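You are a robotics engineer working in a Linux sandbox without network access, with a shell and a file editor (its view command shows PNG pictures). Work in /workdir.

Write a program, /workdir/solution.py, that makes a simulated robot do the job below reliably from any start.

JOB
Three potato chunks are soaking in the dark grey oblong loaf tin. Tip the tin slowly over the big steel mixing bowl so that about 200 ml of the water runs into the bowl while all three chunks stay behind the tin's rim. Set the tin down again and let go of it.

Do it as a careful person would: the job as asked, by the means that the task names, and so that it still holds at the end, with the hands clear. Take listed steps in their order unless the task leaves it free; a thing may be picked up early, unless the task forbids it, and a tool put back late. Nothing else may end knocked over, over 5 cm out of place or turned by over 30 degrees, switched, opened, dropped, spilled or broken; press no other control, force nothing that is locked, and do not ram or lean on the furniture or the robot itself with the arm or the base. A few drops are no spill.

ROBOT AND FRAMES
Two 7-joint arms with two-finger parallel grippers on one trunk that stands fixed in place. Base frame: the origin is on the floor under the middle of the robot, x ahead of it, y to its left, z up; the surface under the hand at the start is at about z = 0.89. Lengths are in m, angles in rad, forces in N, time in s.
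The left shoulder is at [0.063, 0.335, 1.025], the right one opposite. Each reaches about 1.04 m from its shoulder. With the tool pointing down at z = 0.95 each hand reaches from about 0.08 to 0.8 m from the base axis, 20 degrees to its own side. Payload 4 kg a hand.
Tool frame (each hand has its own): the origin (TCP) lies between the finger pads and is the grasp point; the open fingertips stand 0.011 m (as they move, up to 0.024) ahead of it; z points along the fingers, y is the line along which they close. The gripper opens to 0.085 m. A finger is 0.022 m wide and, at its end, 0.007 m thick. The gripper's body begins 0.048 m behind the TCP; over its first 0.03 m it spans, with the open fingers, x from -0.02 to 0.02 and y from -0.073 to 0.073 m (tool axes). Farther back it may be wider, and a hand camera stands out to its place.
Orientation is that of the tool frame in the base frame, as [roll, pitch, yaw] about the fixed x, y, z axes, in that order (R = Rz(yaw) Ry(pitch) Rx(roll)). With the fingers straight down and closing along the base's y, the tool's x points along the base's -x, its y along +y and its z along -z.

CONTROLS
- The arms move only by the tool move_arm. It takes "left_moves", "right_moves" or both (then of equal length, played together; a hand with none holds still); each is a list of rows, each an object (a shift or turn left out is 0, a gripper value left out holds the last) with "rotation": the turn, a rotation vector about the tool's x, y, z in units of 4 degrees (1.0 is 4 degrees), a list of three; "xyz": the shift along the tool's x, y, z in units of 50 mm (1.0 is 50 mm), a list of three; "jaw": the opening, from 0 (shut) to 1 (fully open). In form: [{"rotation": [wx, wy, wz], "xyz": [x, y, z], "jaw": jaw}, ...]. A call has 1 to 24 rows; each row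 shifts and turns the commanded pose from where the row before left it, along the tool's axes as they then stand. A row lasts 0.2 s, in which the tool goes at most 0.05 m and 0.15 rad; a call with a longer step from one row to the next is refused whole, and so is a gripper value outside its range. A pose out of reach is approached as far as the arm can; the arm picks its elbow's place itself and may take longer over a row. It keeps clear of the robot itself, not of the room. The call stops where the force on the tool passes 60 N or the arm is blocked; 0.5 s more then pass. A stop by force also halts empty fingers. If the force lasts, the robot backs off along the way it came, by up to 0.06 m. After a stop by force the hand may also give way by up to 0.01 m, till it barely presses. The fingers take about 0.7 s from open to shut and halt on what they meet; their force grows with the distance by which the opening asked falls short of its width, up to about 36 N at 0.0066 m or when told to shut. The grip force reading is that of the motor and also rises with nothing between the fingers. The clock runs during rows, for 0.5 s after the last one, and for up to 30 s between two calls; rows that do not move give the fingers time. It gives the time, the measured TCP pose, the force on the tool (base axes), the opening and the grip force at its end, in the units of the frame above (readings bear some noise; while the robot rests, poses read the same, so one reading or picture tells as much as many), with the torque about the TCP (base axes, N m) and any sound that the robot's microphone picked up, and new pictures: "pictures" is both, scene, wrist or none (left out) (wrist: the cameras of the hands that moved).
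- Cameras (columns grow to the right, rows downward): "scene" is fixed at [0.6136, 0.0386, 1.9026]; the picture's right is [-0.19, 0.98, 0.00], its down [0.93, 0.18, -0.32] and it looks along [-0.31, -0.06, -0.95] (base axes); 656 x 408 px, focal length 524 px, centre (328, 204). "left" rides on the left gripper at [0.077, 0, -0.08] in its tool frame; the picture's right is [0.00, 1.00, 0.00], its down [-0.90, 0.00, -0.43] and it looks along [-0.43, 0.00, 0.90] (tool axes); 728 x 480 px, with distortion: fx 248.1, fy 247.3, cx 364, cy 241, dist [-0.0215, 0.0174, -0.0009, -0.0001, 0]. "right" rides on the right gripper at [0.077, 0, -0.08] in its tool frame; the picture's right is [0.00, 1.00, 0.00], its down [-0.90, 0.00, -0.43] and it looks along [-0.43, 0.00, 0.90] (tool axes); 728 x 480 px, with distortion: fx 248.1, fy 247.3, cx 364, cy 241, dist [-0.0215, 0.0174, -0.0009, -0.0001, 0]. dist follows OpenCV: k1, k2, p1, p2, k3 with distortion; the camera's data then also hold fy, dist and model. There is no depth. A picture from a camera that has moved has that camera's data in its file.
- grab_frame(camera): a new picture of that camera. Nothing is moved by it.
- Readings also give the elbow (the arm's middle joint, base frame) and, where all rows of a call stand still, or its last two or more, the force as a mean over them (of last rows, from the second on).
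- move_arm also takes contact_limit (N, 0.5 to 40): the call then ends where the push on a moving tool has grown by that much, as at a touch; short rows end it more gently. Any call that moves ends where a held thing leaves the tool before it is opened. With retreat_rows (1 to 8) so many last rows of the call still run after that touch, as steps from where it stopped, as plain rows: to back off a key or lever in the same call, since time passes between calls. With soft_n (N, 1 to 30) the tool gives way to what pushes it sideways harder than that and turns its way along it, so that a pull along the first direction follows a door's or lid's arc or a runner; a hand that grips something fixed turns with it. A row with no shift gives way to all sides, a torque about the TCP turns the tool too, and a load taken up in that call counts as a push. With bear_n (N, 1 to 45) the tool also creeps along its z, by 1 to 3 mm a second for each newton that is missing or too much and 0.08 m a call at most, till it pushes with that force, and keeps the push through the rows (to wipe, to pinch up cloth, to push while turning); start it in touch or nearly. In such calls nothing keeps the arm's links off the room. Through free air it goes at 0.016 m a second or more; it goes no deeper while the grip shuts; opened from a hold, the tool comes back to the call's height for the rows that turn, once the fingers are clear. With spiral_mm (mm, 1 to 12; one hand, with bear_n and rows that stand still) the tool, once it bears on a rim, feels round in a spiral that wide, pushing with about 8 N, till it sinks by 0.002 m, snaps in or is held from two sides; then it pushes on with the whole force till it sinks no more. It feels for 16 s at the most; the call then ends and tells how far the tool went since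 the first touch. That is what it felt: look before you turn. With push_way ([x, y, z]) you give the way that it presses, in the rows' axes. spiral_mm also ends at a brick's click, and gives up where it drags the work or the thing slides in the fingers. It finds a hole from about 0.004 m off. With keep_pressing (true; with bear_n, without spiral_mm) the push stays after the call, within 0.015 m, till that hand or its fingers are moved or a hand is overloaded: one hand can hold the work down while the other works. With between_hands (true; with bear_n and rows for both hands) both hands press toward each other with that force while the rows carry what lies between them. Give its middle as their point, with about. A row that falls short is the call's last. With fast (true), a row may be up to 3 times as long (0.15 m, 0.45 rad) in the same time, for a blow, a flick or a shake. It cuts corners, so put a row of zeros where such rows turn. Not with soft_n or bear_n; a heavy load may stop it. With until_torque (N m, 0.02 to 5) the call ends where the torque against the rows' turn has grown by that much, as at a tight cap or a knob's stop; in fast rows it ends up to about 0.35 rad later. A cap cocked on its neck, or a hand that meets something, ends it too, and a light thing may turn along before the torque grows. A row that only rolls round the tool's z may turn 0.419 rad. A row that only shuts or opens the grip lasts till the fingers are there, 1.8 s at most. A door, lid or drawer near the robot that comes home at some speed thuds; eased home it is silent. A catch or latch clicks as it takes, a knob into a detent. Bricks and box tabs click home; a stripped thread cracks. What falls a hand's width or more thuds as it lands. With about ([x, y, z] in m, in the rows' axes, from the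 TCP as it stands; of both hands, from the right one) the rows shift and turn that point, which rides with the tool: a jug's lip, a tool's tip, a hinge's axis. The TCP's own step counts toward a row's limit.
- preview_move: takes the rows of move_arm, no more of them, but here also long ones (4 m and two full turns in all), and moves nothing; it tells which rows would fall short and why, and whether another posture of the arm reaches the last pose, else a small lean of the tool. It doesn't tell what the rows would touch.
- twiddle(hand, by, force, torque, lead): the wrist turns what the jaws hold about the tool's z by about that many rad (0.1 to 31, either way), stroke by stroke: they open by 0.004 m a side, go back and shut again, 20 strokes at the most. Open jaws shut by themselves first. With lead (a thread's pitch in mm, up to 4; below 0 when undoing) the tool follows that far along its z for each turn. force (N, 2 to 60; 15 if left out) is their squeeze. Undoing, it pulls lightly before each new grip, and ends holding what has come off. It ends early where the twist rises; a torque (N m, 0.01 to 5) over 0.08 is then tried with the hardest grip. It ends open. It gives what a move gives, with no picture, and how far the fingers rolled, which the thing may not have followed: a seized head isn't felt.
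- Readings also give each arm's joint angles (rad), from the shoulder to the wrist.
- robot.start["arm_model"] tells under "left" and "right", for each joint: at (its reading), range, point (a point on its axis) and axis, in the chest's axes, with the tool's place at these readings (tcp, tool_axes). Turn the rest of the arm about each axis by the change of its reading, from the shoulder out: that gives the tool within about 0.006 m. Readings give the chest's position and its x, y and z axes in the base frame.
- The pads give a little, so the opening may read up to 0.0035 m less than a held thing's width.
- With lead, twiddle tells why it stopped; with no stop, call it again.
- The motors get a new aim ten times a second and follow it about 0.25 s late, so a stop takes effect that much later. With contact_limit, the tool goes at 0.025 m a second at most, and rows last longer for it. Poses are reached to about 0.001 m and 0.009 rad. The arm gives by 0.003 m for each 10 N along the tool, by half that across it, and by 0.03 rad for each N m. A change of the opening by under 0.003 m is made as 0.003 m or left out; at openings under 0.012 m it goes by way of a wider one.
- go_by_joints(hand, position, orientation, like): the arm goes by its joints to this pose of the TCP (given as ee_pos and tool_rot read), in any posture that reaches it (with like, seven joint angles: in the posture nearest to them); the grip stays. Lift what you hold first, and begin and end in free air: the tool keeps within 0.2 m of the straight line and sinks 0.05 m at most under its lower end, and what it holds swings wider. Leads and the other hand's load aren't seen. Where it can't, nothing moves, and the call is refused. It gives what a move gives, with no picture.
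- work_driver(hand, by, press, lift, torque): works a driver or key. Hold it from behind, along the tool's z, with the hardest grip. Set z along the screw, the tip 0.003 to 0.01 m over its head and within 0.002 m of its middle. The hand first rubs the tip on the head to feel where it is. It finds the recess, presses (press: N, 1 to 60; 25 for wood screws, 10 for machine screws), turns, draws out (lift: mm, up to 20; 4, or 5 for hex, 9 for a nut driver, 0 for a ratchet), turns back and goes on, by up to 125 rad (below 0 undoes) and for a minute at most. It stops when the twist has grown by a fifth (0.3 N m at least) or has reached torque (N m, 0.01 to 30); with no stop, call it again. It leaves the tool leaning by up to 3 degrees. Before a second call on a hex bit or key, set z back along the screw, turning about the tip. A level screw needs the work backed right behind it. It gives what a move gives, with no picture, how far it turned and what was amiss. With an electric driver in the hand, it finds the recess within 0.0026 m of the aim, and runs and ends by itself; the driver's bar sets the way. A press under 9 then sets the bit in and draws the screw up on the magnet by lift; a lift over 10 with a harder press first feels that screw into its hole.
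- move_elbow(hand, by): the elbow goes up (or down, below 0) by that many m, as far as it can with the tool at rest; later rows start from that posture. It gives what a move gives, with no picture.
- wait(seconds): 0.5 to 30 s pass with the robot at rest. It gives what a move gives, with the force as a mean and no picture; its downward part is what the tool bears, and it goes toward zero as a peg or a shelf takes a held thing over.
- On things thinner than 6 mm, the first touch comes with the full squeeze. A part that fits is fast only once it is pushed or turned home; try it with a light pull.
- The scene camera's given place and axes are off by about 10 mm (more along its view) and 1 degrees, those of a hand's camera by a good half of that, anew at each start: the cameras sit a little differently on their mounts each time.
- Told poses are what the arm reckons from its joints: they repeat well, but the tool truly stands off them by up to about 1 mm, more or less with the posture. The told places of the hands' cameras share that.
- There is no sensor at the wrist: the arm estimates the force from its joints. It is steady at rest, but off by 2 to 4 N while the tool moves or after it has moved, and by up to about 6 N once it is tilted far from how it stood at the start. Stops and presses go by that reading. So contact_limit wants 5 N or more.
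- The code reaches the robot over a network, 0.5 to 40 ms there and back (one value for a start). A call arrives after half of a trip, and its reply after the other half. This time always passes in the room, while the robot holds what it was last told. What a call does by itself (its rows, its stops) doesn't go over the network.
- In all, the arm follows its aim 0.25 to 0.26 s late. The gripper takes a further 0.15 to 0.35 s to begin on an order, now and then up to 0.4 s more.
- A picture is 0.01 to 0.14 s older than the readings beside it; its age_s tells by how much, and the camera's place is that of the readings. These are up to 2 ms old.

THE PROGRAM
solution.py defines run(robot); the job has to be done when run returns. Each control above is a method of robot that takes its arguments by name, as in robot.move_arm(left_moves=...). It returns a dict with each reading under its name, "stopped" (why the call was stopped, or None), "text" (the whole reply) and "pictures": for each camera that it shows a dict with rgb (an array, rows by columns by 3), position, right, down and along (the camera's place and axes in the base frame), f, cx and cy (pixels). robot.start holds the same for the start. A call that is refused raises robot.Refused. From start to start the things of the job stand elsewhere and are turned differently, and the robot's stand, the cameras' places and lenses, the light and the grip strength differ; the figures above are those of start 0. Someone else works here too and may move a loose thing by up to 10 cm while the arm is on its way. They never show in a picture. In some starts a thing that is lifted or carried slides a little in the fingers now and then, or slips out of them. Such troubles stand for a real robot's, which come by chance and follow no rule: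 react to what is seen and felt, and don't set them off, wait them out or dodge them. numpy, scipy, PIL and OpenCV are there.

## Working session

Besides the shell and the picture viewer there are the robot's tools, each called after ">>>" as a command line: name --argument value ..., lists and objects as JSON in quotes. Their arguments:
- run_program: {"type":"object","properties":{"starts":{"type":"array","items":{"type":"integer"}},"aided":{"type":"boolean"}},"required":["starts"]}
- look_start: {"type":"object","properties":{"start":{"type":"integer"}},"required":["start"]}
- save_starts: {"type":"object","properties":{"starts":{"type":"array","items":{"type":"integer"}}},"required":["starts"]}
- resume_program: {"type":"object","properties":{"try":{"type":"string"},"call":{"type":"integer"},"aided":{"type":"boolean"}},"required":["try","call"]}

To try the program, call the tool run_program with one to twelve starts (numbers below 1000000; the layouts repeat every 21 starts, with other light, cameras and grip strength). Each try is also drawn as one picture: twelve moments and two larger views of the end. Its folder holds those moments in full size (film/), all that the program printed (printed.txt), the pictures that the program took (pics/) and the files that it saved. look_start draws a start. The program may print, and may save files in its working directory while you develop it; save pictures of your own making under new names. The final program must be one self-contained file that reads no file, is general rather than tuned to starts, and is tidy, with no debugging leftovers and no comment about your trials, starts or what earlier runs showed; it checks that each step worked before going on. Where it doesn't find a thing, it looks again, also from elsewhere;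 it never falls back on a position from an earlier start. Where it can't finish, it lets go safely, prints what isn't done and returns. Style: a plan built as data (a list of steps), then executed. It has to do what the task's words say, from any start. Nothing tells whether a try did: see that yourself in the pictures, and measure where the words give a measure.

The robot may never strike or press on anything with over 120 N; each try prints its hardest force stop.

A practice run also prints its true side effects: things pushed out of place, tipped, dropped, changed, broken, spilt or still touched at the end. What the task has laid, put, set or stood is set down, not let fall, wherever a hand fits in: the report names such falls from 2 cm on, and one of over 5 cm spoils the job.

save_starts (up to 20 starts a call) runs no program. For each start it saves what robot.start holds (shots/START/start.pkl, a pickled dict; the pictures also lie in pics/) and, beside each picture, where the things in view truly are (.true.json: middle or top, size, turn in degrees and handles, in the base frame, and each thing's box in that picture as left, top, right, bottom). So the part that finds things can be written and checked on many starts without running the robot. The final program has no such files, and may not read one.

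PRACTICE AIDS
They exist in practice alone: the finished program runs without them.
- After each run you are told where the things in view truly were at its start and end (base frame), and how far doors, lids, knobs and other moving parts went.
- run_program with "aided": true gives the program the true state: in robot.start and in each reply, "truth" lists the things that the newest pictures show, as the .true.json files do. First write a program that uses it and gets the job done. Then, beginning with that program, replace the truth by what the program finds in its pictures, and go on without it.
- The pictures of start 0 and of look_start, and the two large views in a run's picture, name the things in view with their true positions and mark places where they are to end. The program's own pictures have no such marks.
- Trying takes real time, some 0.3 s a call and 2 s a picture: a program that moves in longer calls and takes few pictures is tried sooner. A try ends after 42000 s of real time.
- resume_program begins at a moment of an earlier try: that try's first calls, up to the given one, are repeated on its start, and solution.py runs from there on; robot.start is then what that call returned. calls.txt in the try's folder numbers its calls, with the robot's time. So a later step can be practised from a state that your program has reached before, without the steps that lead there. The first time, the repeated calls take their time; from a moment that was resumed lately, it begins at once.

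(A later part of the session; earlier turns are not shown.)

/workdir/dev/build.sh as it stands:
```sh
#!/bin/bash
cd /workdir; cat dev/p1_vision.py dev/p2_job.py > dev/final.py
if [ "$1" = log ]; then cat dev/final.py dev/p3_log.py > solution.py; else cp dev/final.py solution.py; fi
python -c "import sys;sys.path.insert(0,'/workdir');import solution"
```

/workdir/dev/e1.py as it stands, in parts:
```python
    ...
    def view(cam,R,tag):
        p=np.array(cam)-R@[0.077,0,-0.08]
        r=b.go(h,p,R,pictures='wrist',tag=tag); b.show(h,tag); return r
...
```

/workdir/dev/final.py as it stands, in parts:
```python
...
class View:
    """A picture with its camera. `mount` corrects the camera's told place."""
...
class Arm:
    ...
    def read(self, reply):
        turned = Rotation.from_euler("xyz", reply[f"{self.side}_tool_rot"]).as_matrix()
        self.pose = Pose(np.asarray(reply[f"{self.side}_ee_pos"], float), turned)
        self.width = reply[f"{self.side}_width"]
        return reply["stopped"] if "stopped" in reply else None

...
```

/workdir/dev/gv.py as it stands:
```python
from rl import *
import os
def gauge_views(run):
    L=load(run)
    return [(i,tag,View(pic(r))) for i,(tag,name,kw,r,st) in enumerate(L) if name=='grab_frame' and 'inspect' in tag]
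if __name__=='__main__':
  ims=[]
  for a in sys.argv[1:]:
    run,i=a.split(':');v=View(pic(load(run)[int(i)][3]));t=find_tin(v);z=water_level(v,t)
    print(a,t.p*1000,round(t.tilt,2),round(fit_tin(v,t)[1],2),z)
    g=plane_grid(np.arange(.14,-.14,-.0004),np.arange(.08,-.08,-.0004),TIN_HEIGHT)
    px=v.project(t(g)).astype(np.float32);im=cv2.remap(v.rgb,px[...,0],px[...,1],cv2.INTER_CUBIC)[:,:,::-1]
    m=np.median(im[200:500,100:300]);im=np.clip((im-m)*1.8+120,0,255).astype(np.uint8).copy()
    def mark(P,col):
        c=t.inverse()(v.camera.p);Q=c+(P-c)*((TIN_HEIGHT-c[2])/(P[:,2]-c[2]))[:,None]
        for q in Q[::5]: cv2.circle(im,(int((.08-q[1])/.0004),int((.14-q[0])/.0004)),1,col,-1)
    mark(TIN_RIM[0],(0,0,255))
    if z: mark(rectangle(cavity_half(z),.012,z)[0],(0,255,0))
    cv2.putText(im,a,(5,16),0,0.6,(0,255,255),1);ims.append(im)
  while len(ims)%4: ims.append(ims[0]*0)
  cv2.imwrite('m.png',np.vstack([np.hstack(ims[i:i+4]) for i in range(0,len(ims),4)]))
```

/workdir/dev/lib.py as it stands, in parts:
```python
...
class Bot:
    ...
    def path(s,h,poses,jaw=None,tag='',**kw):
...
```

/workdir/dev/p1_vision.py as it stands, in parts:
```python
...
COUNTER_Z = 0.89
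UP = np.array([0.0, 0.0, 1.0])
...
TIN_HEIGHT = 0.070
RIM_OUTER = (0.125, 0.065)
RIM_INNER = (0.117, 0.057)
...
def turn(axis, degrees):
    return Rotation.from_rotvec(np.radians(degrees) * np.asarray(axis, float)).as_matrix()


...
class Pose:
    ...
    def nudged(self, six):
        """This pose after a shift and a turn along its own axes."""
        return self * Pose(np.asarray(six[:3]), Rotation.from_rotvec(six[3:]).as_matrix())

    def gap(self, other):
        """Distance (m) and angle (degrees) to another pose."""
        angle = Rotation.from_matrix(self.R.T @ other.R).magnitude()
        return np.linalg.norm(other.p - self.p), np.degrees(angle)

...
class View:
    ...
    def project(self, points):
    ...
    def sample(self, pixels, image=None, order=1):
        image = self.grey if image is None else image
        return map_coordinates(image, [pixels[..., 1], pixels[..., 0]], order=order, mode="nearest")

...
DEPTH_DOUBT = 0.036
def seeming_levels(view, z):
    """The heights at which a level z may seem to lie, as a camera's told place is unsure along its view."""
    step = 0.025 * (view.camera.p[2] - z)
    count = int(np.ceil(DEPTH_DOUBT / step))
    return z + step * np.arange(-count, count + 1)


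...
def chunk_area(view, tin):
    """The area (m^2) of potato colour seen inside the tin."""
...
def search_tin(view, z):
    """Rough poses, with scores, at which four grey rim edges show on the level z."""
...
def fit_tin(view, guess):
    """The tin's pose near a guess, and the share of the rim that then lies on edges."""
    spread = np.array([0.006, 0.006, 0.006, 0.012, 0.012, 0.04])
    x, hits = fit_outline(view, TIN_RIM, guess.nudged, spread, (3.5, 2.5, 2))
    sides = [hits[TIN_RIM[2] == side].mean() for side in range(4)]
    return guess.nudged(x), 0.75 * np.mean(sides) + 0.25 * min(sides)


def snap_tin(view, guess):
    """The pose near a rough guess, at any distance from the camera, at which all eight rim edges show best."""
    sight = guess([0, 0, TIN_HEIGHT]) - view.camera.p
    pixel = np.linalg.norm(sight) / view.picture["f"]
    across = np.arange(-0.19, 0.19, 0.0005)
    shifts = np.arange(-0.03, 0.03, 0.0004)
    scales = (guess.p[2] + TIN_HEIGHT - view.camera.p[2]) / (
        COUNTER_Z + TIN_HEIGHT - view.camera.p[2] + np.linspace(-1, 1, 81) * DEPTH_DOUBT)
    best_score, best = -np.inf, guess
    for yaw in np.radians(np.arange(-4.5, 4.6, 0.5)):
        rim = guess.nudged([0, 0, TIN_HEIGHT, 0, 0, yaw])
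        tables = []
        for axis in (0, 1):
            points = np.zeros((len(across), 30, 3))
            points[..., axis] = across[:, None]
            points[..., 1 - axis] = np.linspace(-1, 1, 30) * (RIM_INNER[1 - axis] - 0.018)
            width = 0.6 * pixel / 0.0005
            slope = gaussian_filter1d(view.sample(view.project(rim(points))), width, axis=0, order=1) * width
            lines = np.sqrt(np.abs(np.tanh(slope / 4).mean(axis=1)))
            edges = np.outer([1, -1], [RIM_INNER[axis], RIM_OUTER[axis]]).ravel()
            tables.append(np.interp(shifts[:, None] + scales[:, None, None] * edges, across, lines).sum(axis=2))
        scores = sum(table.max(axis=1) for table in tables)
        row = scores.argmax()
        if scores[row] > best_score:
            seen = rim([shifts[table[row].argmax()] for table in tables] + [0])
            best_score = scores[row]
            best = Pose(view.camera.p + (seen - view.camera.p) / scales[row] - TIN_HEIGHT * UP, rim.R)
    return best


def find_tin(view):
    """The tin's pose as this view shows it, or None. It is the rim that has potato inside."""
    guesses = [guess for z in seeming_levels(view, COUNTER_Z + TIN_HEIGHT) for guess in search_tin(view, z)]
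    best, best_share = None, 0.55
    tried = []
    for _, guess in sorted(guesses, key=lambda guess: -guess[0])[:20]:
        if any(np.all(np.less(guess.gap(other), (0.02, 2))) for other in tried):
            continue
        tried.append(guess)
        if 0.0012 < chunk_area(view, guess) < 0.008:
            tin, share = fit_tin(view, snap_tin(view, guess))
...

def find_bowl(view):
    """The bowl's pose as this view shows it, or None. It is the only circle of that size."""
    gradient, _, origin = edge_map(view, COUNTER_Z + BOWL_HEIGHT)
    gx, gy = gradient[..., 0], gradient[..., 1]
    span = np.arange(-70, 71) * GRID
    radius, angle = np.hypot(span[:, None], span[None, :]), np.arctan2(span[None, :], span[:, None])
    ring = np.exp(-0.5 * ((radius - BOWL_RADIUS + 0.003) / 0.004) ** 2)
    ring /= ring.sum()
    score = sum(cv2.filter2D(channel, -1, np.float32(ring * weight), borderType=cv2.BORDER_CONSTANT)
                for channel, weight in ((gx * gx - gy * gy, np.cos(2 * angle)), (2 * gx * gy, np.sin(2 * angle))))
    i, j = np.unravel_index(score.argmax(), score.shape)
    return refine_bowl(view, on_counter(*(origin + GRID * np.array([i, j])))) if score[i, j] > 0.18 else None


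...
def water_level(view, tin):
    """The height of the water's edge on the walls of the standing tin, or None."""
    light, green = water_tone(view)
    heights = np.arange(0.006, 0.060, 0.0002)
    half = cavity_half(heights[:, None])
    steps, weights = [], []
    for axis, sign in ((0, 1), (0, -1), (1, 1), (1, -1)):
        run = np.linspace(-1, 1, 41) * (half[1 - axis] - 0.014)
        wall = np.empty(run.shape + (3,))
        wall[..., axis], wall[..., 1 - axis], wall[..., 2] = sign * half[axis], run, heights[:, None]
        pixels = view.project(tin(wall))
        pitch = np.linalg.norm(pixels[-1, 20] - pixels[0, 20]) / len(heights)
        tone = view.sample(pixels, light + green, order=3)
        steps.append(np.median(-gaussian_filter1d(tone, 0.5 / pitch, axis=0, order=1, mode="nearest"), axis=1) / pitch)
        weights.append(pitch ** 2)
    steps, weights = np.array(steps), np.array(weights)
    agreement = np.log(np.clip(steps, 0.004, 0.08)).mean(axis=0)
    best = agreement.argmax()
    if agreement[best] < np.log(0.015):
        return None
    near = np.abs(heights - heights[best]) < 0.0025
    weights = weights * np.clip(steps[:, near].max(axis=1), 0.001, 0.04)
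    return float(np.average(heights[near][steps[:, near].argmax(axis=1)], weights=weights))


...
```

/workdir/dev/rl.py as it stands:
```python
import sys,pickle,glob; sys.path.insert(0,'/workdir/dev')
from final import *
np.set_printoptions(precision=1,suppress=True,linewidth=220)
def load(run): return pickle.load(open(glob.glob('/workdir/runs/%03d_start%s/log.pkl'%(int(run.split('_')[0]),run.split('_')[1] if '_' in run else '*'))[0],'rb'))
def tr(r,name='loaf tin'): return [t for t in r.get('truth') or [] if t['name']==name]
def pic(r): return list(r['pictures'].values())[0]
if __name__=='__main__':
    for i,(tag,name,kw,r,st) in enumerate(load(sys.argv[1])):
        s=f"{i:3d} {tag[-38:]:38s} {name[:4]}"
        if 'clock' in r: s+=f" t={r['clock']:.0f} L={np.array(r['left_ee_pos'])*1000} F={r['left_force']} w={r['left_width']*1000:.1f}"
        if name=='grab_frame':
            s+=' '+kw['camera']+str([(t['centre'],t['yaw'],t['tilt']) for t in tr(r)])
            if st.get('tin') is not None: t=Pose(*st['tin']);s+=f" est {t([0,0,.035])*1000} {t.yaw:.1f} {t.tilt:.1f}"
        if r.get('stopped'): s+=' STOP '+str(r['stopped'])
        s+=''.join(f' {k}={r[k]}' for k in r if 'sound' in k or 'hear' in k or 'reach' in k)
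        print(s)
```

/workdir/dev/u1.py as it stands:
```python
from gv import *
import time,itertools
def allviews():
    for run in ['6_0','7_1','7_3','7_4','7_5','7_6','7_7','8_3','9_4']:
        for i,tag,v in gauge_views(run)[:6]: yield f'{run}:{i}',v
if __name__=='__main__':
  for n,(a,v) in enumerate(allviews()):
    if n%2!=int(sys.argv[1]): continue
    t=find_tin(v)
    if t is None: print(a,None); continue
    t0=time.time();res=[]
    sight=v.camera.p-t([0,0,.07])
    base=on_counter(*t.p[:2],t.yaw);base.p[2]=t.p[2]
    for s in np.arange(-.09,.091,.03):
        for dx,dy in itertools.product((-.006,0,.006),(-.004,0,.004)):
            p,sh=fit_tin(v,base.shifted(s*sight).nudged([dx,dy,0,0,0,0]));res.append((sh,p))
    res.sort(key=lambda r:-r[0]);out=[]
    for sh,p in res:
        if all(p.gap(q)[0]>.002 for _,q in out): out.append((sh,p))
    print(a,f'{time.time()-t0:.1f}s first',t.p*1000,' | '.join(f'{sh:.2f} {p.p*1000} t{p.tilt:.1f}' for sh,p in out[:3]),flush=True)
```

View /workdir/dev/m.png

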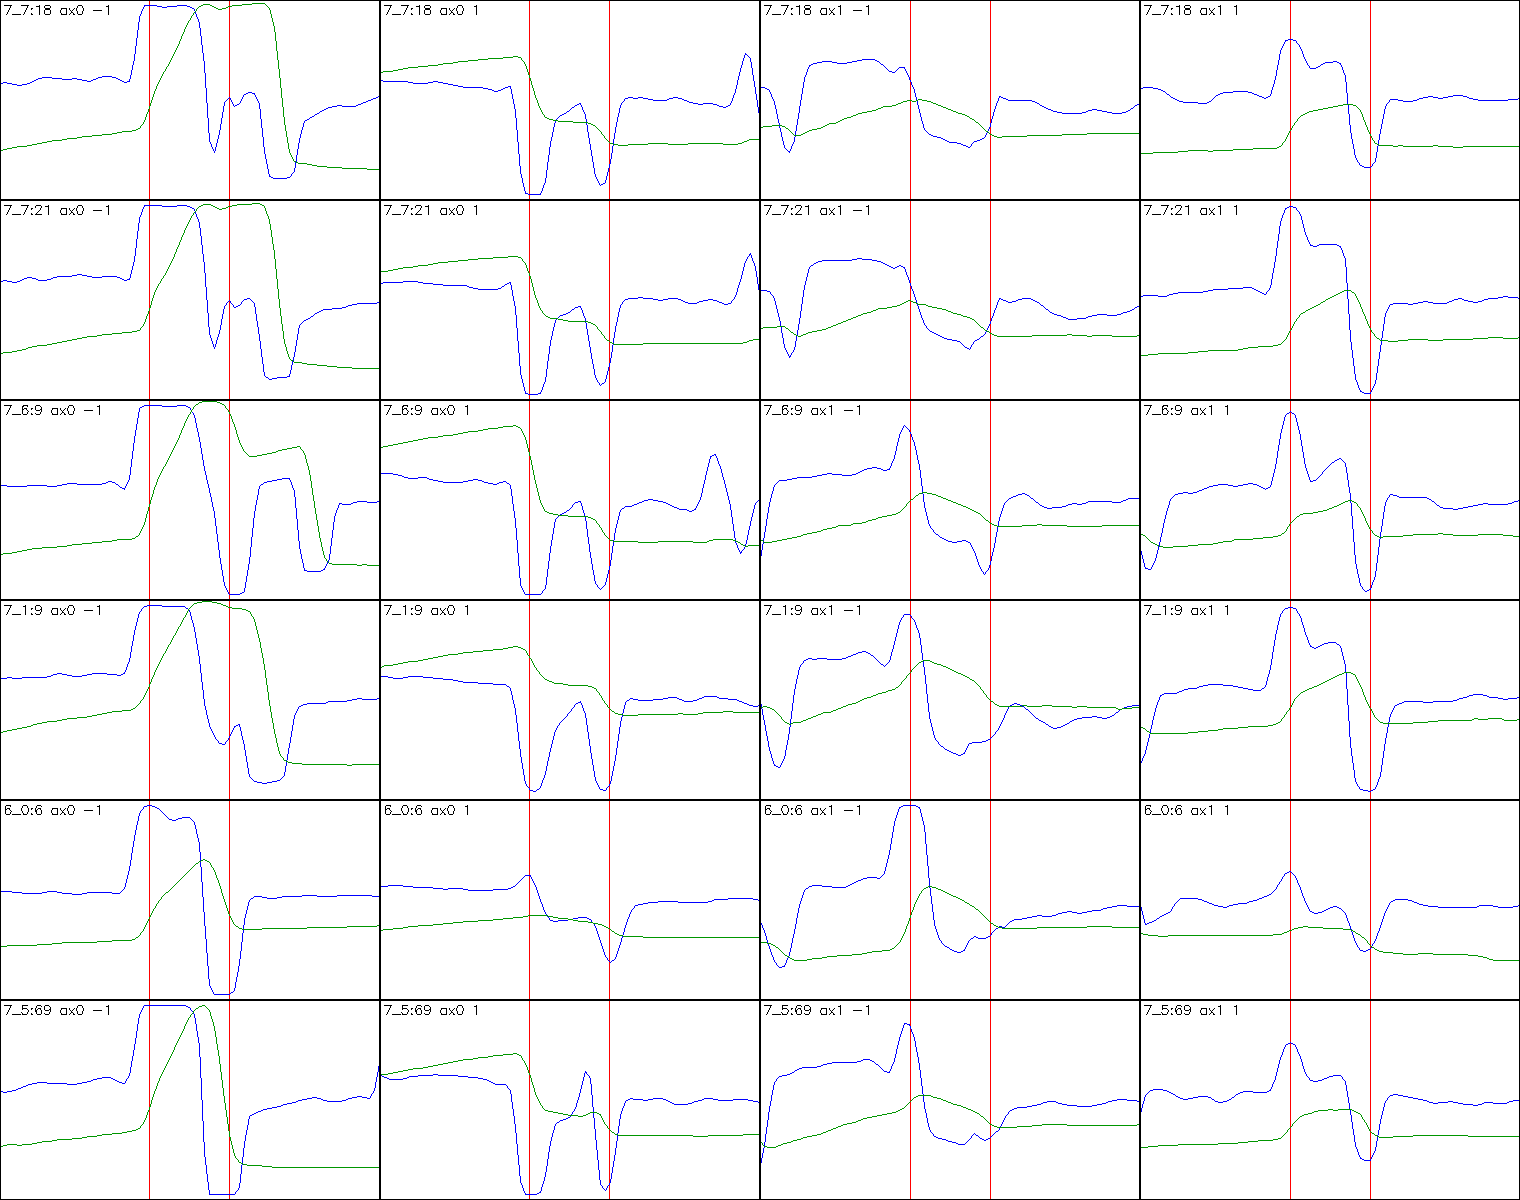

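```bash
cd /workdir/dev && python - <<'E'
s=open('p1_vision.py').read()
a=s.index('def snap_tin(view');b=s.index('def find_bowl(view):')
s=s[:a]+'''def snap_tin(view, guess):
    """Poses near a rough guess, at several distances from the camera, at which the eight rim edges show best."""
    eye = view.camera.p
    step = 0.0005
    blur = 0.6 * np.linalg.norm(guess([0, 0, TIN_HEIGHT]) - eye) / view.picture["f"] / step
    across, shifts = np.arange(-0.19, 0.19, step), np.arange(-0.03, 0.03, step)
    levels = COUNTER_Z + np.linspace(-1, 1, 72) * DEPTH_DOUBT
    scales = (guess.p[2] + TIN_HEIGHT - eye[2]) / (levels + TIN_HEIGHT - eye[2])
    found = []
    for yaw in np.radians(np.arange(-4.5, 4.6, 0.5)):
        rim = guess.nudged([0, 0, TIN_HEIGHT, 0, 0, yaw])
        scores, seen = 0, np.zeros((len(scales), 3))
        for axis in (0, 1):
            points = np.zeros((len(across), 30, 3))
            points[..., axis] = across[:, None]
            points[..., 1 - axis] = np.linspace(-1, 1, 30) * (RIM_INNER[1 - axis] - 0.018)
            slope = gaussian_filter1d(view.sample(view.project(rim(points))), blur, axis=0, order=1) * blur
            darkening = -np.tanh(slope / 4).mean(axis=1) * np.sign(across)
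            table = sum(np.interp(shifts + sign * half[axis] * scales[:, None], across, np.sqrt(edge))
                        for half, edge in ((RIM_INNER, np.abs(darkening)), (RIM_OUTER, np.maximum(darkening, 0)))
                        for sign in (1, -1))
            scores, seen[:, axis] = scores + table.max(axis=1), shifts[table.argmax(axis=1)]
        places = eye + (rim(seen) - eye) / scales[:, None] - TIN_HEIGHT * UP
        found += [(score, Pose(place, rim.R)) for score, place in zip(scores, places)]
    return best_apart(found, (0.003, 90), 5)


def best_apart(scored, apart, count):
    """The best of the scored poses, leaving out those near (m, degrees) to a better one."""
    chosen = []
    for _, pose in sorted(scored, key=lambda entry: -entry[0]):
        if not any(np.all(np.less(pose.gap(other), apart)) for other in chosen):
            chosen.append(pose)
        if len(chosen) == count:
            break
    return chosen


def find_tin(view):
    """The tin's pose as this view shows it, or None. It is the rim that has potato inside."""
    guesses = [guess for z in seeming_levels(view, COUNTER_Z + TIN_HEIGHT) for guess in search_tin(view, z)]
    best, best_share = None, 0.55
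    for guess in best_apart(guesses, (0.02, 2), 8):
        if best_share < 0.8 and 0.0012 < chunk_area(view, guess) < 0.008:
            for start in snap_tin(view, guess):
                tin, share = fit_tin(view, start)
                if share > best_share:
                    best, best_share = tin, share
    return best


'''+s[b:]
s=s.replace("    if agreement[best] < np.log(0.015):\n","    global AG;AG=(np.exp(agreement[best]),heights[best],steps[:,np.abs(heights - heights[best]) < 0.0015].max(axis=1))\n    if agreement[best] < np.log(0.015):\n")
open('p1_vision.py','w').write(s)
E
./build.sh log; cd /workdir/dev; cat > u3.py <<'E'
from u1 import *
import final
for n,(a,v) in enumerate([(f'{run}:{i}',v) for run in ['6_0','7_1','7_3','7_4','7_5','7_6','7_7','9_4'] for i,tag,v in gauge_views(run)[:8]]):
    if n%2!=int(sys.argv[1]): continue
    t0=time.time();t=find_tin(v);dt=time.time()-t0
    if t is None: print(a,None); continue
    out=[]
    for s in snap_tin(v,Pose(t.p,turn(UP,t.yaw))):
        p,sh=fit_tin(v,s);z=water_level(v,p);out.append(f"{'*' if p.gap(t)[0]<.002 else ' '}{sh:.2f} ag{final.AG[0]*1000:3.0f} m{final.AG[2].min()*1000:3.0f}")
    z=water_level(v,t)
    print(f'{a:7s} {dt:.1f}s',t.p*1000,z and round(z*1000,1),' |'.join(out),flush=True)
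E
python u3.py 0 > o0 & python u3.py 1 > o1; wait; cat o0 o1 | sort -V
```

```text
6_0:6   3.6s [428.5 175.2 893.6] 35.8 *0.73 ag 55 m 35 |*0.73 ag 55 m 35 | 0.55 ag 16 m -4 | 0.42 ag 21 m -4 | 0.35 ag 28 m  6
6_0:9   2.0s [424.2 168.3 893.7] 35.8 *0.94 ag 70 m 46 |*0.94 ag 70 m 46 | 0.45 ag 22 m  3 | 0.51 ag 18 m -9 | 0.44 ag 22 m  3
6_0:53  2.3s [427.9 175.5 893.5] 27.0 *0.75 ag 60 m 31 | 0.42 ag 20 m  4 |*0.75 ag 60 m 31 | 0.44 ag 20 m  3 | 0.39 ag 18 m  3
6_0:56  1.9s [423.9 168.4 893.6] 27.1 *0.95 ag 80 m 94 |*0.95 ag 80 m 94 | 0.37 ag 20 m  5 | 0.47 ag 19 m  5 | 0.53 ag 24 m  3
7_1:6   1.7s [483.3 167.9 891.6] 32.8 *0.86 ag 60 m 28 |*0.86 ag 60 m 28 | 0.49 ag 19 m-17 | 0.69 ag 18 m-12 | 0.56 ag 12 m-22
7_1:9   1.8s [482.  172.5 891.5] 32.6 *0.91 ag 64 m 33 | 0.49 ag 21 m-20 | 0.69 ag 18 m-18 |*0.91 ag 64 m 33 | 0.55 ag 14 m -2
7_1:64  3.3s [482.5 167.3 891.6] 30.1 *0.77 ag 65 m 41 | 0.57 ag 17 m-15 | 0.47 ag 17 m-22 |*0.77 ag 65 m 41 | 0.47 ag 19 m  6
7_1:67  1.8s [481.1 171.8 891.7] 30.0 *0.89 ag 67 m 40 | 0.62 ag 20 m  2 |*0.88 ag 67 m 40 | 0.67 ag 19 m  9 | 0.51 ag 27 m  3
7_3:6   1.7s [427.2 225.2 902.3] 31.1 *0.87 ag 80 m107 | 0.59 ag 18 m-11 | 0.53 ag 16 m  2 | 0.50 ag 18 m  1 | 0.56 ag 18 m  1
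7_3:9   1.7s [425.4 217.1 902.3] 31.1 *0.96 ag 80 m149 | 0.71 ag 18 m-14 | 0.53 ag 18 m -1 | 0.48 ag 17 m -2 | 0.46 ag 18 m  0
7_3:65  1.6s [426.7 225.5 902.1] 22.5 *0.88 ag 80 m119 | 0.57 ag 31 m-13 | 0.51 ag 24 m  3 | 0.56 ag 18 m  2 | 0.44 ag 15 m  1
7_3:68  1.8s [425.2 217.6 902.2] 22.6 *0.92 ag 80 m137 | 0.67 ag 31 m-10 | 0.52 ag 17 m -2 | 0.55 ag 18 m  1 | 0.56 ag 21 m  2
7_4:6   1.6s [433.3 126.1 901.8] 35.9 *0.88 ag 59 m 34 | 0.61 ag 16 m -8 |*0.88 ag 59 m 34 | 0.50 ag 16 m-19 | 0.46 ag 13 m -8
7_4:9   1.8s [423.5 123.4 901.7] 36.2 *0.99 ag 66 m 36 | 0.62 ag 18 m -2 |*0.99 ag 66 m 36 | 0.56 ag 18 m-19 | 0.50 ag 25 m  5
7_5:6   2.8s [482.3 170.1 892. ] 34.5 *0.76 ag 38 m 12 | 0.70 ag 18 m-15 | 0.61 ag 18 m-16 | 0.46 ag 11 m  2 |*0.76 ag 38 m 12
7_5:9   1.8s [479.5 172.3 891.8] 34.3 *0.98 ag 42 m 21 | 0.82 ag 18 m-17 | 0.57 ag 13 m  0 | 0.80 ag 18 m-16 |*0.97 ag 42 m 21
7_5:69  1.7s [479.8 170.3 892.1] 26.8 *0.85 ag 52 m 16 | 0.69 ag 18 m-10 | 0.61 ag 18 m -8 | 0.57 ag 24 m  2 |*0.85 ag 52 m 16
7_5:72  1.8s [477.  172.  891.7] 27.7 *0.99 ag 54 m 17 | 0.73 ag 18 m -8 | 0.72 ag 27 m-30 | 0.58 ag 18 m-32 |*0.99 ag 54 m 17
7_6:6   1.7s [478.8 167.3 909.3] 33.7 *0.87 ag 38 m-16 | 0.74 ag 32 m -7 | 0.76 ag 32 m-10 | 0.51 ag 23 m-11 | 0.60 ag 22 m  5
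7_6:9   3.4s [482.4 168.1 909.3] 33.5 *0.75 ag 38 m  5 | 0.65 ag 32 m-10 | 0.69 ag 18 m -1 |*0.45 ag 38 m  4 | 0.66 ag 12 m -0
7_6:12  1.8s [480.6 168.9 909.7] 33.3 *0.87 ag 38 m  7 | 0.72 ag 18 m -9 | 0.49 ag  9 m-17 |*0.87 ag 38 m  7 | 0.48 ag 21 m  1
7_6:15  1.9s [483.9 169.6 909.2] 33.3 *0.96 ag 38 m 14 | 0.83 ag 18 m-10 |*0.96 ag 38 m 14 | 0.53 ag  8 m-21 | 0.49 ag 23 m -0
7_6:18  1.8s [477.8 165.9 909. ] 33.7 *0.85 ag 38 m-14 | 0.65 ag 34 m  5 | 0.73 ag 24 m 18 | 0.75 ag 26 m-12 | 0.50 ag 20 m -0
7_6:21  1.9s [481.1 166.6 909.1] 33.1 *0.96 ag 38 m 19 | 0.75 ag 22 m -5 | 0.57 ag 24 m  4 | 0.71 ag 18 m -9 | 0.65 ag 28 m 12
7_6:24  1.7s [479.2 167.4 909.2] 33.4 *0.88 ag 38 m  3 | 0.71 ag 18 m-12 | 0.49 ag 10 m  1 |*0.88 ag 38 m  3 | 0.48 ag 10 m-21
7_6:27  1.7s [482.6 167.8 909.4] 33.3 *0.97 ag 38 m 10 | 0.87 ag 18 m-10 |*0.97 ag 38 m 10 | 0.48 ag 10 m -2 | 0.47 ag 11 m  0
7_7:6   1.7s [477.9 122.2 904.4] 31.1 *0.86 ag 44 m 13 | 0.62 ag 18 m-21 | 0.56 ag  9 m -1 | 0.60 ag 43 m 14 |*0.86 ag 44 m 13
7_7:9   1.7s [476.9 118.3 904.6] 30.8 *0.94 ag 43 m 12 | 0.75 ag 18 m-22 |*0.94 ag 43 m 12 | 0.62 ag 20 m  7 | 0.58 ag 10 m  1
7_7:12  1.8s [478.7 123.6 904.3] 31.2 *0.87 ag 38 m  2 | 0.72 ag 18 m-17 |*0.87 ag 38 m  2 | 0.63 ag  8 m -5 | 0.46 ag 17 m  1
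7_7:15  1.9s [478.3 119.5 904.9] 31.3 *0.98 ag 58 m 22 | 0.75 ag 18 m-19 |*0.55 ag 57 m 21 | 0.69 ag 18 m-22 | 0.55 ag 18 m -1
7_7:18  2.0s [476.4 121.3 904.3] 31.3  0.62 ag 29 m 10 | 0.59 ag 18 m-18 |*0.80 ag 37 m-25 | 0.63 ag 18 m-21 | 0.64 ag  9 m-25
7_7:21  1.9s [475.7 117.1 904.2] 31.1  0.66 ag 18 m-22 | 0.63 ag 27 m 11 |*0.87 ag 37 m -2 | 0.72 ag 18 m-22 | 0.67 ag 10 m -1
7_7:27  1.7s [477.8 122.3 904.6] 31.0 *0.86 ag 38 m -3 | 0.67 ag 18 m-21 |*0.86 ag 38 m -3 | 0.71 ag  8 m -0 | 0.51 ag 12 m  2
7_7:30  1.7s [477.  118.3 904.6] 31.0 *0.93 ag 38 m 12 | 0.74 ag 18 m-22 |*0.93 ag 38 m 12 |*0.93 ag 38 m 12 | 0.52 ag 11 m -1
9_4:6   1.7s [433.3 126.2 901.6] 35.7 *0.87 ag 63 m 41 | 0.59 ag 16 m -5 |*0.88 ag 63 m 41 | 0.52 ag 17 m-20 | 0.45 ag 14 m -3
9_4:9   1.7s [423.5 123.4 901.4] 36.1 *0.99 ag 72 m 52 | 0.71 ag 18 m -4 |*0.99 ag 72 m 52 | 0.60 ag 18 m-18 | 0.52 ag 23 m  4
9_4:66  1.7s [433.5 126.4 901.8] 28.1 *0.87 ag 71 m 49 | 0.58 ag 18 m-21 | 0.48 ag 20 m  3 | 0.49 ag 24 m  5 | 0.42 ag 18 m  4
9_4:69  1.8s [423.9 123.8 901.7] 28.0 *0.97 ag 80 m108 | 0.58 ag 20 m  8 | 0.52 ag 23 m  4 | 0.54 ag 19 m -2 | 0.61 ag 21 m  1
```

```bash
cd /workdir/dev && cat > u4.py <<'E'
from u1 import *
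import final,os
if not os.path.exists('gv.pkl'):
    D=[]
    for run in ['6_0','7_1','7_3','7_4','7_5','7_6','7_7','9_4']:
        for i,tag,v in gauge_views(run)[:8]:
            t=find_tin(v);D.append((f'{run}:{i}',v.picture,(t.p,t.R),[(p.p,p.R) for p,_ in [fit_tin(v,s) for s in snap_tin(v,Pose(t.p,turn(UP,t.yaw)))] if p.gap(t)[0]>.002]))
    pickle.dump(D,open('gv.pkl','wb'))
D=pickle.load(open('gv.pkl','rb'));wt=final.water_tone
for a,p,t,wrong in D:
    v=View(p);o=f'{a:7s}';l,g=wt(v)
    for kl,kg in ((1,1),(.5,2),(.25,3),(0,4)):
        final.water_tone=lambda v:(kl*l,kg*g)
        z=water_level(v,Pose(*t));A=final.AG;w=0
        for q in wrong: water_level(v,Pose(*q));w=max(w,final.AG[0])
        o+=f' | {(z or 0)*1000:.1f} ag{A[0]*1000:3.0f} m{A[2].min()*1000:4.0f} w{w*1000:3.0f}'
    print(o)
E
python u4.py
```

```text
6_0:6   | 35.8 ag 55 m  35 w 28 | 35.9 ag 54 m  34 w 28 | 36.0 ag 57 m  35 w 29 | 36.2 ag 61 m  36 w 32
6_0:9   | 35.8 ag 70 m  46 w 22 | 35.9 ag 67 m  39 w 18 | 36.1 ag 65 m  40 w 18 | 36.3 ag 62 m  38 w 18
6_0:53  | 27.0 ag 60 m  31 w 20 | 27.3 ag 63 m  34 w 22 | 27.5 ag 66 m  44 w 25 | 27.5 ag 69 m  55 w 27
6_0:56  | 27.1 ag 80 m  94 w 24 | 27.2 ag 73 m  62 w 18 | 27.4 ag 70 m  54 w 18 | 27.4 ag 70 m  55 w 18
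7_1:6   | 32.8 ag 60 m  28 w 19 | 32.9 ag 49 m  21 w 17 | 33.2 ag 47 m  19 w 17 | 33.6 ag 46 m  19 w 17
7_1:9   | 32.6 ag 64 m  33 w 21 | 32.9 ag 55 m  24 w 18 | 33.2 ag 50 m  22 w 18 | 33.6 ag 46 m  21 w 17
7_1:64  | 30.1 ag 65 m  41 w 19 | 30.2 ag 55 m  30 w 16 | 30.2 ag 54 m  27 w 17 | 30.7 ag 56 m  28 w 17
7_1:67  | 30.0 ag 67 m  40 w 27 | 30.3 ag 60 m  29 w 20 | 30.5 ag 58 m  28 w 21 | 31.0 ag 56 m  29 w 20
7_3:6   | 31.1 ag 80 m 107 w 18 | 31.0 ag 79 m  78 w 18 | 31.2 ag 73 m  66 w 18 | 31.2 ag 67 m  56 w 18
7_3:9   | 31.1 ag 80 m 149 w 18 | 31.1 ag 80 m 104 w 18 | 31.1 ag 80 m  92 w 18 | 31.2 ag 79 m  78 w 18
7_3:65  | 22.5 ag 80 m 119 w 31 | 22.6 ag 79 m  76 w 25 | 22.7 ag 74 m  59 w 23 | 22.8 ag 69 m  47 w 24
7_3:68  | 22.6 ag 80 m 137 w 31 | 22.7 ag 80 m 105 w 26 | 22.6 ag 78 m  73 w 22 | 22.6 ag 72 m  57 w 21
7_4:6   | 35.9 ag 59 m  34 w 16 | 35.9 ag 53 m  22 w 16 | 36.2 ag 55 m  21 w 17 | 36.9 ag 55 m  20 w 18
7_4:9   | 36.2 ag 66 m  36 w 25 | 36.3 ag 60 m  26 w 18 | 36.6 ag 57 m  28 w 17 | 36.6 ag 52 m  27 w 17
7_5:6   | 34.5 ag 38 m  13 w 18 | 35.0 ag 37 m  -4 w 18 | 35.1 ag 44 m  10 w 18 | 35.5 ag 56 m  33 w 16
7_5:9   | 34.3 ag 42 m  21 w 18 | 35.0 ag 37 m   6 w 18 | 35.1 ag 48 m  17 w 18 | 35.5 ag 55 m  39 w 17
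7_5:69  | 26.8 ag 52 m  16 w 24 | 27.2 ag 54 m  19 w 20 | 27.6 ag 60 m  32 w 19 | 27.9 ag 63 m  46 w 18
7_5:72  | 27.7 ag 54 m  17 w 27 | 27.5 ag 61 m  28 w 18 | 27.5 ag 67 m  41 w 18 | 28.1 ag 65 m  50 w 17
7_6:6   | 33.7 ag 38 m -16 w 32 | 33.9 ag 36 m -10 w 24 | 34.0 ag 35 m   2 w 17 | 34.1 ag 50 m  30 w 17
7_6:9   | 33.5 ag 38 m   5 w 32 | 33.6 ag 37 m  -5 w 25 | 33.7 ag 36 m   4 w 17 | 34.0 ag 49 m  34 w 16
7_6:12  | 33.3 ag 38 m   7 w 21 | 33.7 ag 36 m  -5 w 18 | 33.7 ag 47 m  16 w 18 | 34.1 ag 50 m  39 w 18
7_6:15  | 33.3 ag 38 m  14 w 23 | 33.6 ag 37 m  -1 w 18 | 33.5 ag 50 m  17 w 17 | 34.0 ag 50 m  35 w 15
7_6:18  | 33.7 ag 38 m -14 w 34 | 33.9 ag 35 m  -8 w 28 | 33.5 ag 34 m   7 w 29 | 33.7 ag 46 m  30 w 35
7_6:21  | 33.1 ag 38 m  19 w 28 | 33.5 ag 36 m  -8 w 18 | 33.4 ag 35 m   7 w 17 | 33.7 ag 51 m  37 w 19
7_6:24  | 33.4 ag 38 m   3 w 18 | 33.6 ag 36 m   3 w 17 | 33.8 ag 46 m  16 w 16 | 33.9 ag 47 m  34 w 15
7_6:27  | 33.3 ag 38 m  10 w 18 | 33.5 ag 38 m   8 w 18 | 33.7 ag 49 m  15 w 17 | 34.2 ag 50 m  35 w 15
7_7:6   | 31.1 ag 44 m  13 w 43 | 31.4 ag 34 m   1 w 29 | 31.7 ag 33 m  -4 w 28 | 32.2 ag 32 m   1 w 27
7_7:9   | 30.8 ag 43 m  12 w 20 | 31.3 ag 36 m  -0 w 18 | 31.6 ag 35 m  -6 w 18 | 31.8 ag 32 m   1 w 18
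7_7:12  | 31.2 ag 38 m   2 w 18 | 31.4 ag 35 m   2 w 18 | 31.6 ag 33 m  -0 w 18 | 31.9 ag 31 m   0 w 17
7_7:15  | 31.3 ag 58 m  22 w 18 | 31.3 ag 43 m   9 w 18 | 31.5 ag 39 m   7 w 18 | 31.9 ag 32 m   5 w 18
7_7:18  | 31.3 ag 37 m -25 w 29 | 31.5 ag 35 m -11 w 24 | 31.4 ag 34 m -12 w 23 | 31.7 ag 34 m  -5 w 23
7_7:21  | 31.1 ag 37 m  -2 w 27 | 31.5 ag 34 m  -3 w 21 | 31.6 ag 33 m  -9 w 22 | 31.9 ag 31 m  -0 w 21
7_7:27  | 31.0 ag 38 m  -3 w 18 | 31.3 ag 35 m  -4 w 18 | 31.5 ag 33 m  -7 w 18 | 32.0 ag 33 m  -1 w 18
7_7:30  | 31.0 ag 38 m  12 w 18 | 31.4 ag 35 m  -1 w 18 | 31.6 ag 34 m  -3 w 18 | 31.9 ag 31 m   2 w 18
9_4:6   | 35.7 ag 63 m  41 w 17 | 36.0 ag 59 m  32 w 17 | 36.3 ag 59 m  27 w 18 | 36.8 ag 56 m  22 w 18
9_4:9   | 36.1 ag 72 m  52 w 23 | 36.3 ag 66 m  38 w 18 | 36.4 ag 62 m  36 w 18 | 37.0 ag 53 m  26 w 18
9_4:66  | 28.1 ag 71 m  49 w 24 | 28.3 ag 70 m  57 w 19 | 28.3 ag 70 m  54 w 18 | 28.8 ag 71 m  49 w 18
9_4:69  | 28.0 ag 80 m 108 w 23 | 28.2 ag 78 m  78 w 18 | 28.3 ag 72 m  63 w 17 | 28.5 ag 68 m  53 w 17
```

```bash
cd /workdir/dev && python - <<'E'
s=open('p1_vision.py').read()
a=s.index("    global AG;");b=s.index("    if agreement[best] < np.log(0.015)")
s=s[:a]+s[b:].replace("np.log(0.015)","np.log(0.025)",1)
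open('p1_vision.py','w').write(s)
E
./build.sh log; cd /workdir/dev; cat ih.py held.py rv.py; python rl.py 9_4 | cut -c1-230; python -c "
from rl import *
print(load('9_4')[0][3]['truth'][:3])"
```

```text
from rl import *
L=load(sys.argv[1]);ims=[]
for i,(tag,name,kw,r,st) in enumerate(L):
    if name=='grab_frame' and kw['camera']=='left' and ('track' in tag or (tag=='grip' and L[i-1][3]['left_ee_pos'][2]<0.96)):
        im=(255*(pic(r)['rgb'][:,:,::-1]/255.)**0.8).astype(np.uint8).copy()
        cv2.putText(im,f'{i} {tag}',(305,16),0,0.5,(0,255,255),1);ims.append(im[:440,300:])
while len(ims)%4: ims.append(ims[0]*0)
cv2.imwrite('/workdir/dev/m.png',np.vstack([np.hstack(ims[i:i+4]) for i in range(0,len(ims),4)]))
from rl import *
for run in sys.argv[1:]:
  L=load(run);print('==',run)
  for i,(tag,name,kw,r,st) in enumerate(L):
    if name=='grab_frame' and st.get('grasp') is not None and tr(r):
        q=[x[3] for x in L[:i] if 'clock' in x[3]][-1];t=Pose(*st['tin']);k=tr(r)[0]
        print(i,tag[:18],kw['camera'][0],'t',q['clock'],'w',q['left_width'],'g',q['left_grasp_force'],'true-est',(np.array(k['centre'])-t([0,0,.035]))*1000,'yaw',(k['yaw']+90)%180-90,round(t.yaw,1),'tilt',k['tilt'],round(t.tilt,1))
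from rl import *
L=load(sys.argv[1]);ims=[]
for i in map(int,sys.argv[2:]):
    tag,name,kw,r,st=L[i]
    im=(255*(pic(r)['rgb'][:,:,::-1]/255.)**0.8).astype(np.uint8)
    im=cv2.resize(im[:360,200:560],None,fx=2,fy=2,interpolation=cv2.INTER_CUBIC)
    cv2.putText(im,f'{i} {tag}',(5,16),0,0.5,(0,255,255),1);ims.append(im)
while len(ims)%2: ims.append(ims[0]*0)
cv2.imwrite('/workdir/dev/m.png',np.vstack([np.hstack(ims[i:i+2]) for i in range(0,len(ims),2)]))
  0 start                                  star t=0 L=[ 349.9  138.5 1225.9] F=[0.0, 0.0, 0.0] w=85.2
  1 watch                                  move t=7 L=[ 349.9  138.5 1225.9] F=[-0.2, 0.0, 1.5] w=85.2
  2 watch                                  wait t=8 L=[ 349.9  138.5 1225.9] F=[-0.2, 0.1, 1.6] w=85.2
  3 watch                                  grab right[([0.43, 0.12, 0.925], 180.0, 0)] est [430.  118.4 925. ] -0.2 0.0
  4 gauge/inspect_tin                      move t=13 L=[ 429.8  154.  1039.2] F=[-0.5, -1.1, 1.9] w=85.2
  5 gauge/inspect_tin                      wait t=14 L=[ 429.8  153.8 1039.4] F=[-0.1, -1.4, 2.1] w=85.2
  6 gauge/inspect_tin                      grab left[([0.43, 0.12, 0.925], 180.0, 0)] est [430.  118.4 925. ] -0.2 0.0
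  7 gauge/inspect_tin                      move t=21 L=[ 394.4  118.8 1038.9] F=[-1.2, 1.0, 1.0] w=85.2
  8 gauge/inspect_tin                      wait t=22 L=[ 394.5  118.8 1039. ] F=[-1.0, 0.9, 0.8] w=85.2
  9 gauge/inspect_tin                      grab left[([0.43, 0.12, 0.925], 180.0, 0)] est [430.  118.4 925. ] -0.2 0.0
 10 grip                                   move t=25 L=[ 410.2  192.3 1004.2] F=[-0.4, 0.3, 0.7] w=25.6
 11 grip                                   wait t=27 L=[ 410.   192.1 1004.4] F=[-0.8, 0.2, 1.0] w=25.6
 12 grip                                   grab left[([0.43, 0.12, 0.925], 180.0, 0)] est [430. 120. 925.] -0.1 0.0
 13 grip                                   move t=30 L=[409.6 182.8 964.9] F=[-0.5, -0.2, 1.3] w=25.6
 14 grip                                   move t=33 L=[410.4 173.5 925.8] F=[0.1, 1.4, 1.8] w=25.6
 15 grip                                   wait t=34 L=[410.5 173.6 926. ] F=[-0.1, 1.5, 1.8] w=25.6
 16 grip                                   grab left[([0.43, 0.12, 0.925], 180.0, 0)] est [430. 120. 925.] -0.1 0.0
 17 grip                                   move t=36 L=[410.5 173.4 925.9] F=[1.1, -1.7, 1.2] w=6.4
 18 grip/track_tin                         wait t=37 L=[410.5 173.5 925.9] F=[1.0, -1.5, 1.2] w=6.4
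 19 grip/track_tin                         grab left[([0.43, 0.121, 0.925], 180.0, 0)] est [430. 120. 925.] -0.1 0.0
 20 lift/bring_to/bring                    move t=38 L=[410.2 174.5 946. ] F=[-0.4, 0.7, -9.2] w=6.4
 21 lift/track_tin                         wait t=40 L=[410.  174.5 946.2] F=[-0.5, 1.1, -9.7] w=6.4
 22 lift/track_tin                         grab left[([0.429, 0.122, 0.945], 180.0, 0)] est [429.7 121.1 944.7] -0.1 0.6
 23 lift/bring_to/bring                    move t=44 L=[ 411.3  172.9 1096.4] F=[-1.5, 0.8, -11.3] w=6.4
 24 lift/track_tin                         wait t=46 L=[ 411.3  173.2 1096.1] F=[-1.6, 0.9, -11.1] w=6.4
 25 lift/track_tin                         grab left[([0.431, 0.12, 1.095], 180.0, 0)] est [ 430.7  119.5 1095.7] -0.2 0.3
 26 carry                                  grab right[([0.431, 0.121, 1.095], 180.0, 0)] est [ 430.7  119.8 1095.4] -0.2 0.4
 27 carry/bring_to/bring                   move t=50 L=[ 448.3   41.4 1095.8] F=[-1.0, 1.0, -9.2] w=6.4
 28 carry/bring_to/bring                   move t=53 L=[ 488.4  -94.  1095.4] F=[0.2, 0.5, -8.5] w=6.4
 29 carry/track_tin                        wait t=54 L=[ 488.4  -93.8 1094.9] F=[-0.1, 0.4, -8.0] w=6.4
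 30 carry/track_tin                        grab left[([0.528, -0.133, 1.094], -155.0, 0)] est [ 528.4 -134.3 1094.3] 24.6 0.4
 31 carry                                  grab right[([0.528, -0.133, 1.094], -155.0, 0)] est [ 528.4 -134.1 1093.8] 24.6 0.4
 32 pour/tip/bring                         move t=60 L=[ 491.2  -89.9 1076. ] F=[-0.1, 1.0, -9.5] w=6.4
 33 pour/track_tin                         wait t=60 L=[ 491.2  -89.9 1076.1] F=[-0.2, 1.0, -9.6] w=6.4
 34 pour/track_tin                         grab left[([0.531, -0.129, 1.076], -155.0, 13)] est [ 531.9 -129.6 1076.3] 25.1 13.2
 35 pour/tip/bring                         move t=65 L=[ 491.4  -90.3 1079. ] F=[-1.3, 0.3, -10.2] w=6.4
 36 pour/tip/bring                         move t=69 L=[ 490.4  -91.4 1084.3] F=[-2.0, 2.3, -8.6] w=6.4
 37 pour                                   wait t=76 L=[ 490.1  -90.6 1083.8] F=[0.1, 2.8, -7.6] w=6.4
 38 pour                                   grab right[([0.53, -0.13, 1.085], -156.0, 20)] est [ 530.5 -131.6 1085.2] 23.8 20.4
 39 pour/track_tin                         wait t=78 L=[ 490.2  -90.4 1083.9] F=[-0.3, 2.4, -7.7] w=6.4
 40 pour/track_tin                         grab left[([0.53, -0.13, 1.085], -156.0, 20)] est [ 530.5 -131.6 1085.2] 23.8 20.4
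 41 pour/tip/bring                         move t=80 L=[ 491.2  -90.6 1083.5] F=[-0.7, 0.4, -8.3] w=6.4
 42 pour                                   wait t=87 L=[ 491.1  -90.5 1083.7] F=[-1.2, 0.6, -8.0] w=6.4
 43 pour                                   grab right[([0.531, -0.13, 1.085], -156.0, 21)] est [ 531.4 -130.8 1084.6] 23.9 20.9
 44 pour/track_tin                         wait t=88 L=[ 491.2  -90.6 1083.6] F=[-1.1, 0.7, -8.0] w=6.4
 45 pour/track_tin                         grab left[([0.531, -0.13, 1.085], -156.0, 21)] est [ 531.4 -130.8 1084.6] 23.9 20.9
 46 pour/tip/bring                         move t=90 L=[ 490.8  -91.  1083.7] F=[-0.1, 1.3, -7.9] w=6.4
 47 pour                                   wait t=97 L=[ 490.8  -91.  1083.8] F=[0.1, 1.3, -8.3] w=6.4
 48 pour                                   grab right[([0.531, -0.13, 1.085], -156.0, 21)] est [ 531.3 -130.8 1084.4] 24.2 21.3
 49 level/tip/bring                        move t=101 L=[ 491.6  -89.7 1076. ] F=[-0.5, 1.2, -8.8] w=6.4
 50 level/tip/bring                        move t=104 L=[ 487.9  -94.3 1094.7] F=[-0.8, -0.5, -8.3] w=6.4
 51 level                                  wait t=106 L=[ 487.7  -94.3 1095. ] F=[-0.1, -0.8, -8.0] w=6.4
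 52 level/track_tin                        grab left[([0.527, -0.134, 1.094], -155.0, 0)] est [ 528.1 -134.4 1093.7] 24.9 0.4
 53 set_down/bring_to/bring                move t=110 L=[ 448.    41.2 1095.5] F=[-1.2, -1.5, -6.3] w=6.4
 54 set_down/bring_to/bring                move t=113 L=[ 411.5  173.1 1095.9] F=[1.1, -0.1, -8.2] w=6.4
 55 set_down/bring_to/bring                move t=117 L=[410.5 173.3 946. ] F=[-1.2, 0.9, -6.3] w=6.4
 56 set_down/track_tin                     wait t=119 L=[410.6 173.6 946.4] F=[-1.0, 0.0, -6.7] w=6.4
 57 set_down/track_tin                     grab left[([0.43, 0.121, 0.945], 180.0, 0)] est [429.9 119.9 945.1] -0.2 0.1
 58 set_down/bring_to/bring                move t=120 L=[410.5 173.2 933.5] F=[-0.4, 0.1, -6.6] w=6.4
 59 set_down                               move t=123 L=[410.1 173.6 926.2] F=[0.1, 1.1, -5.1] w=6.4 STOP stopped in row 9 (left hand): the force on the tool changed by as much as was asked; the commanded pose now lies on the row'
 60 set_down/track_tin                     wait t=124 L=[410.3 173.7 926.1] F=[-2.1, 1.7, -4.2] w=6.4
 61 set_down/track_tin                     grab left[([0.43, 0.121, 0.925], 180.0, 0)] est [430.  119.8 932.4] -0.1 0.3
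 62 let_go/withdraw                        move t=126 L=[410.6 173.7 925.1] F=[-0.7, -0.9, 3.4] w=26.0
 63 let_go/withdraw                        move t=127 L=[ 409.9  192.9 1003.4] F=[-0.8, -0.4, 0.0] w=26.0
 64 confirm/inspect_tin                    move t=132 L=[ 430.2  154.7 1039.4] F=[1.5, 1.1, -0.5] w=85.2
 65 confirm/inspect_tin                    wait t=133 L=[ 430.1  154.7 1039.5] F=[1.4, 0.8, -0.8] w=85.2
 66 confirm/inspect_tin                    grab left[([0.43, 0.12, 0.925], 180.0, 0)] est [430. 120. 925.] -0.1 0.0
 67 confirm/inspect_tin                    move t=140 L=[ 394.3  120.  1039.3] F=[-1.8, 0.2, 1.5] w=85.2
 68 confirm/inspect_tin                    wait t=141 L=[ 394.3  120.2 1039.3] F=[-1.8, 0.0, 1.3] w=85.2
 69 confirm/inspect_tin                    grab left[([0.43, 0.12, 0.925], 180.0, 0)] est [430. 120. 925.] -0.1 0.0
 70 confirm                                grab right[([0.43, 0.12, 0.925], 180.0, 0)] est [430.2 120.3 925. ] -0.3 0.0
[{'name': 'loaf tin', 'centre': [0.43, 0.12, 0.925], 'size': [0.25, 0.13, 0.07], 'yaw': 180.0, 'tilt': 0, 'foot_top_z': [0.89, 0.96]}, {'name': 'steel mixing bowl', 'centre': [0.449, -0.213, 0.952], 'size': [0.26, 0.256, 0.125], 'yaw': 179.0, 'tilt': 0, 'foot_top_z': [0.89, 1.015]}, {'name': 'potato chunk', 'centre': [0.431, 0.119, 0.91], 'size': [0.036, 0.045, 0.038], 'yaw': 180.0, 'tilt': 9, 'foot_top_z': [0.888, 0.932]}]
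```

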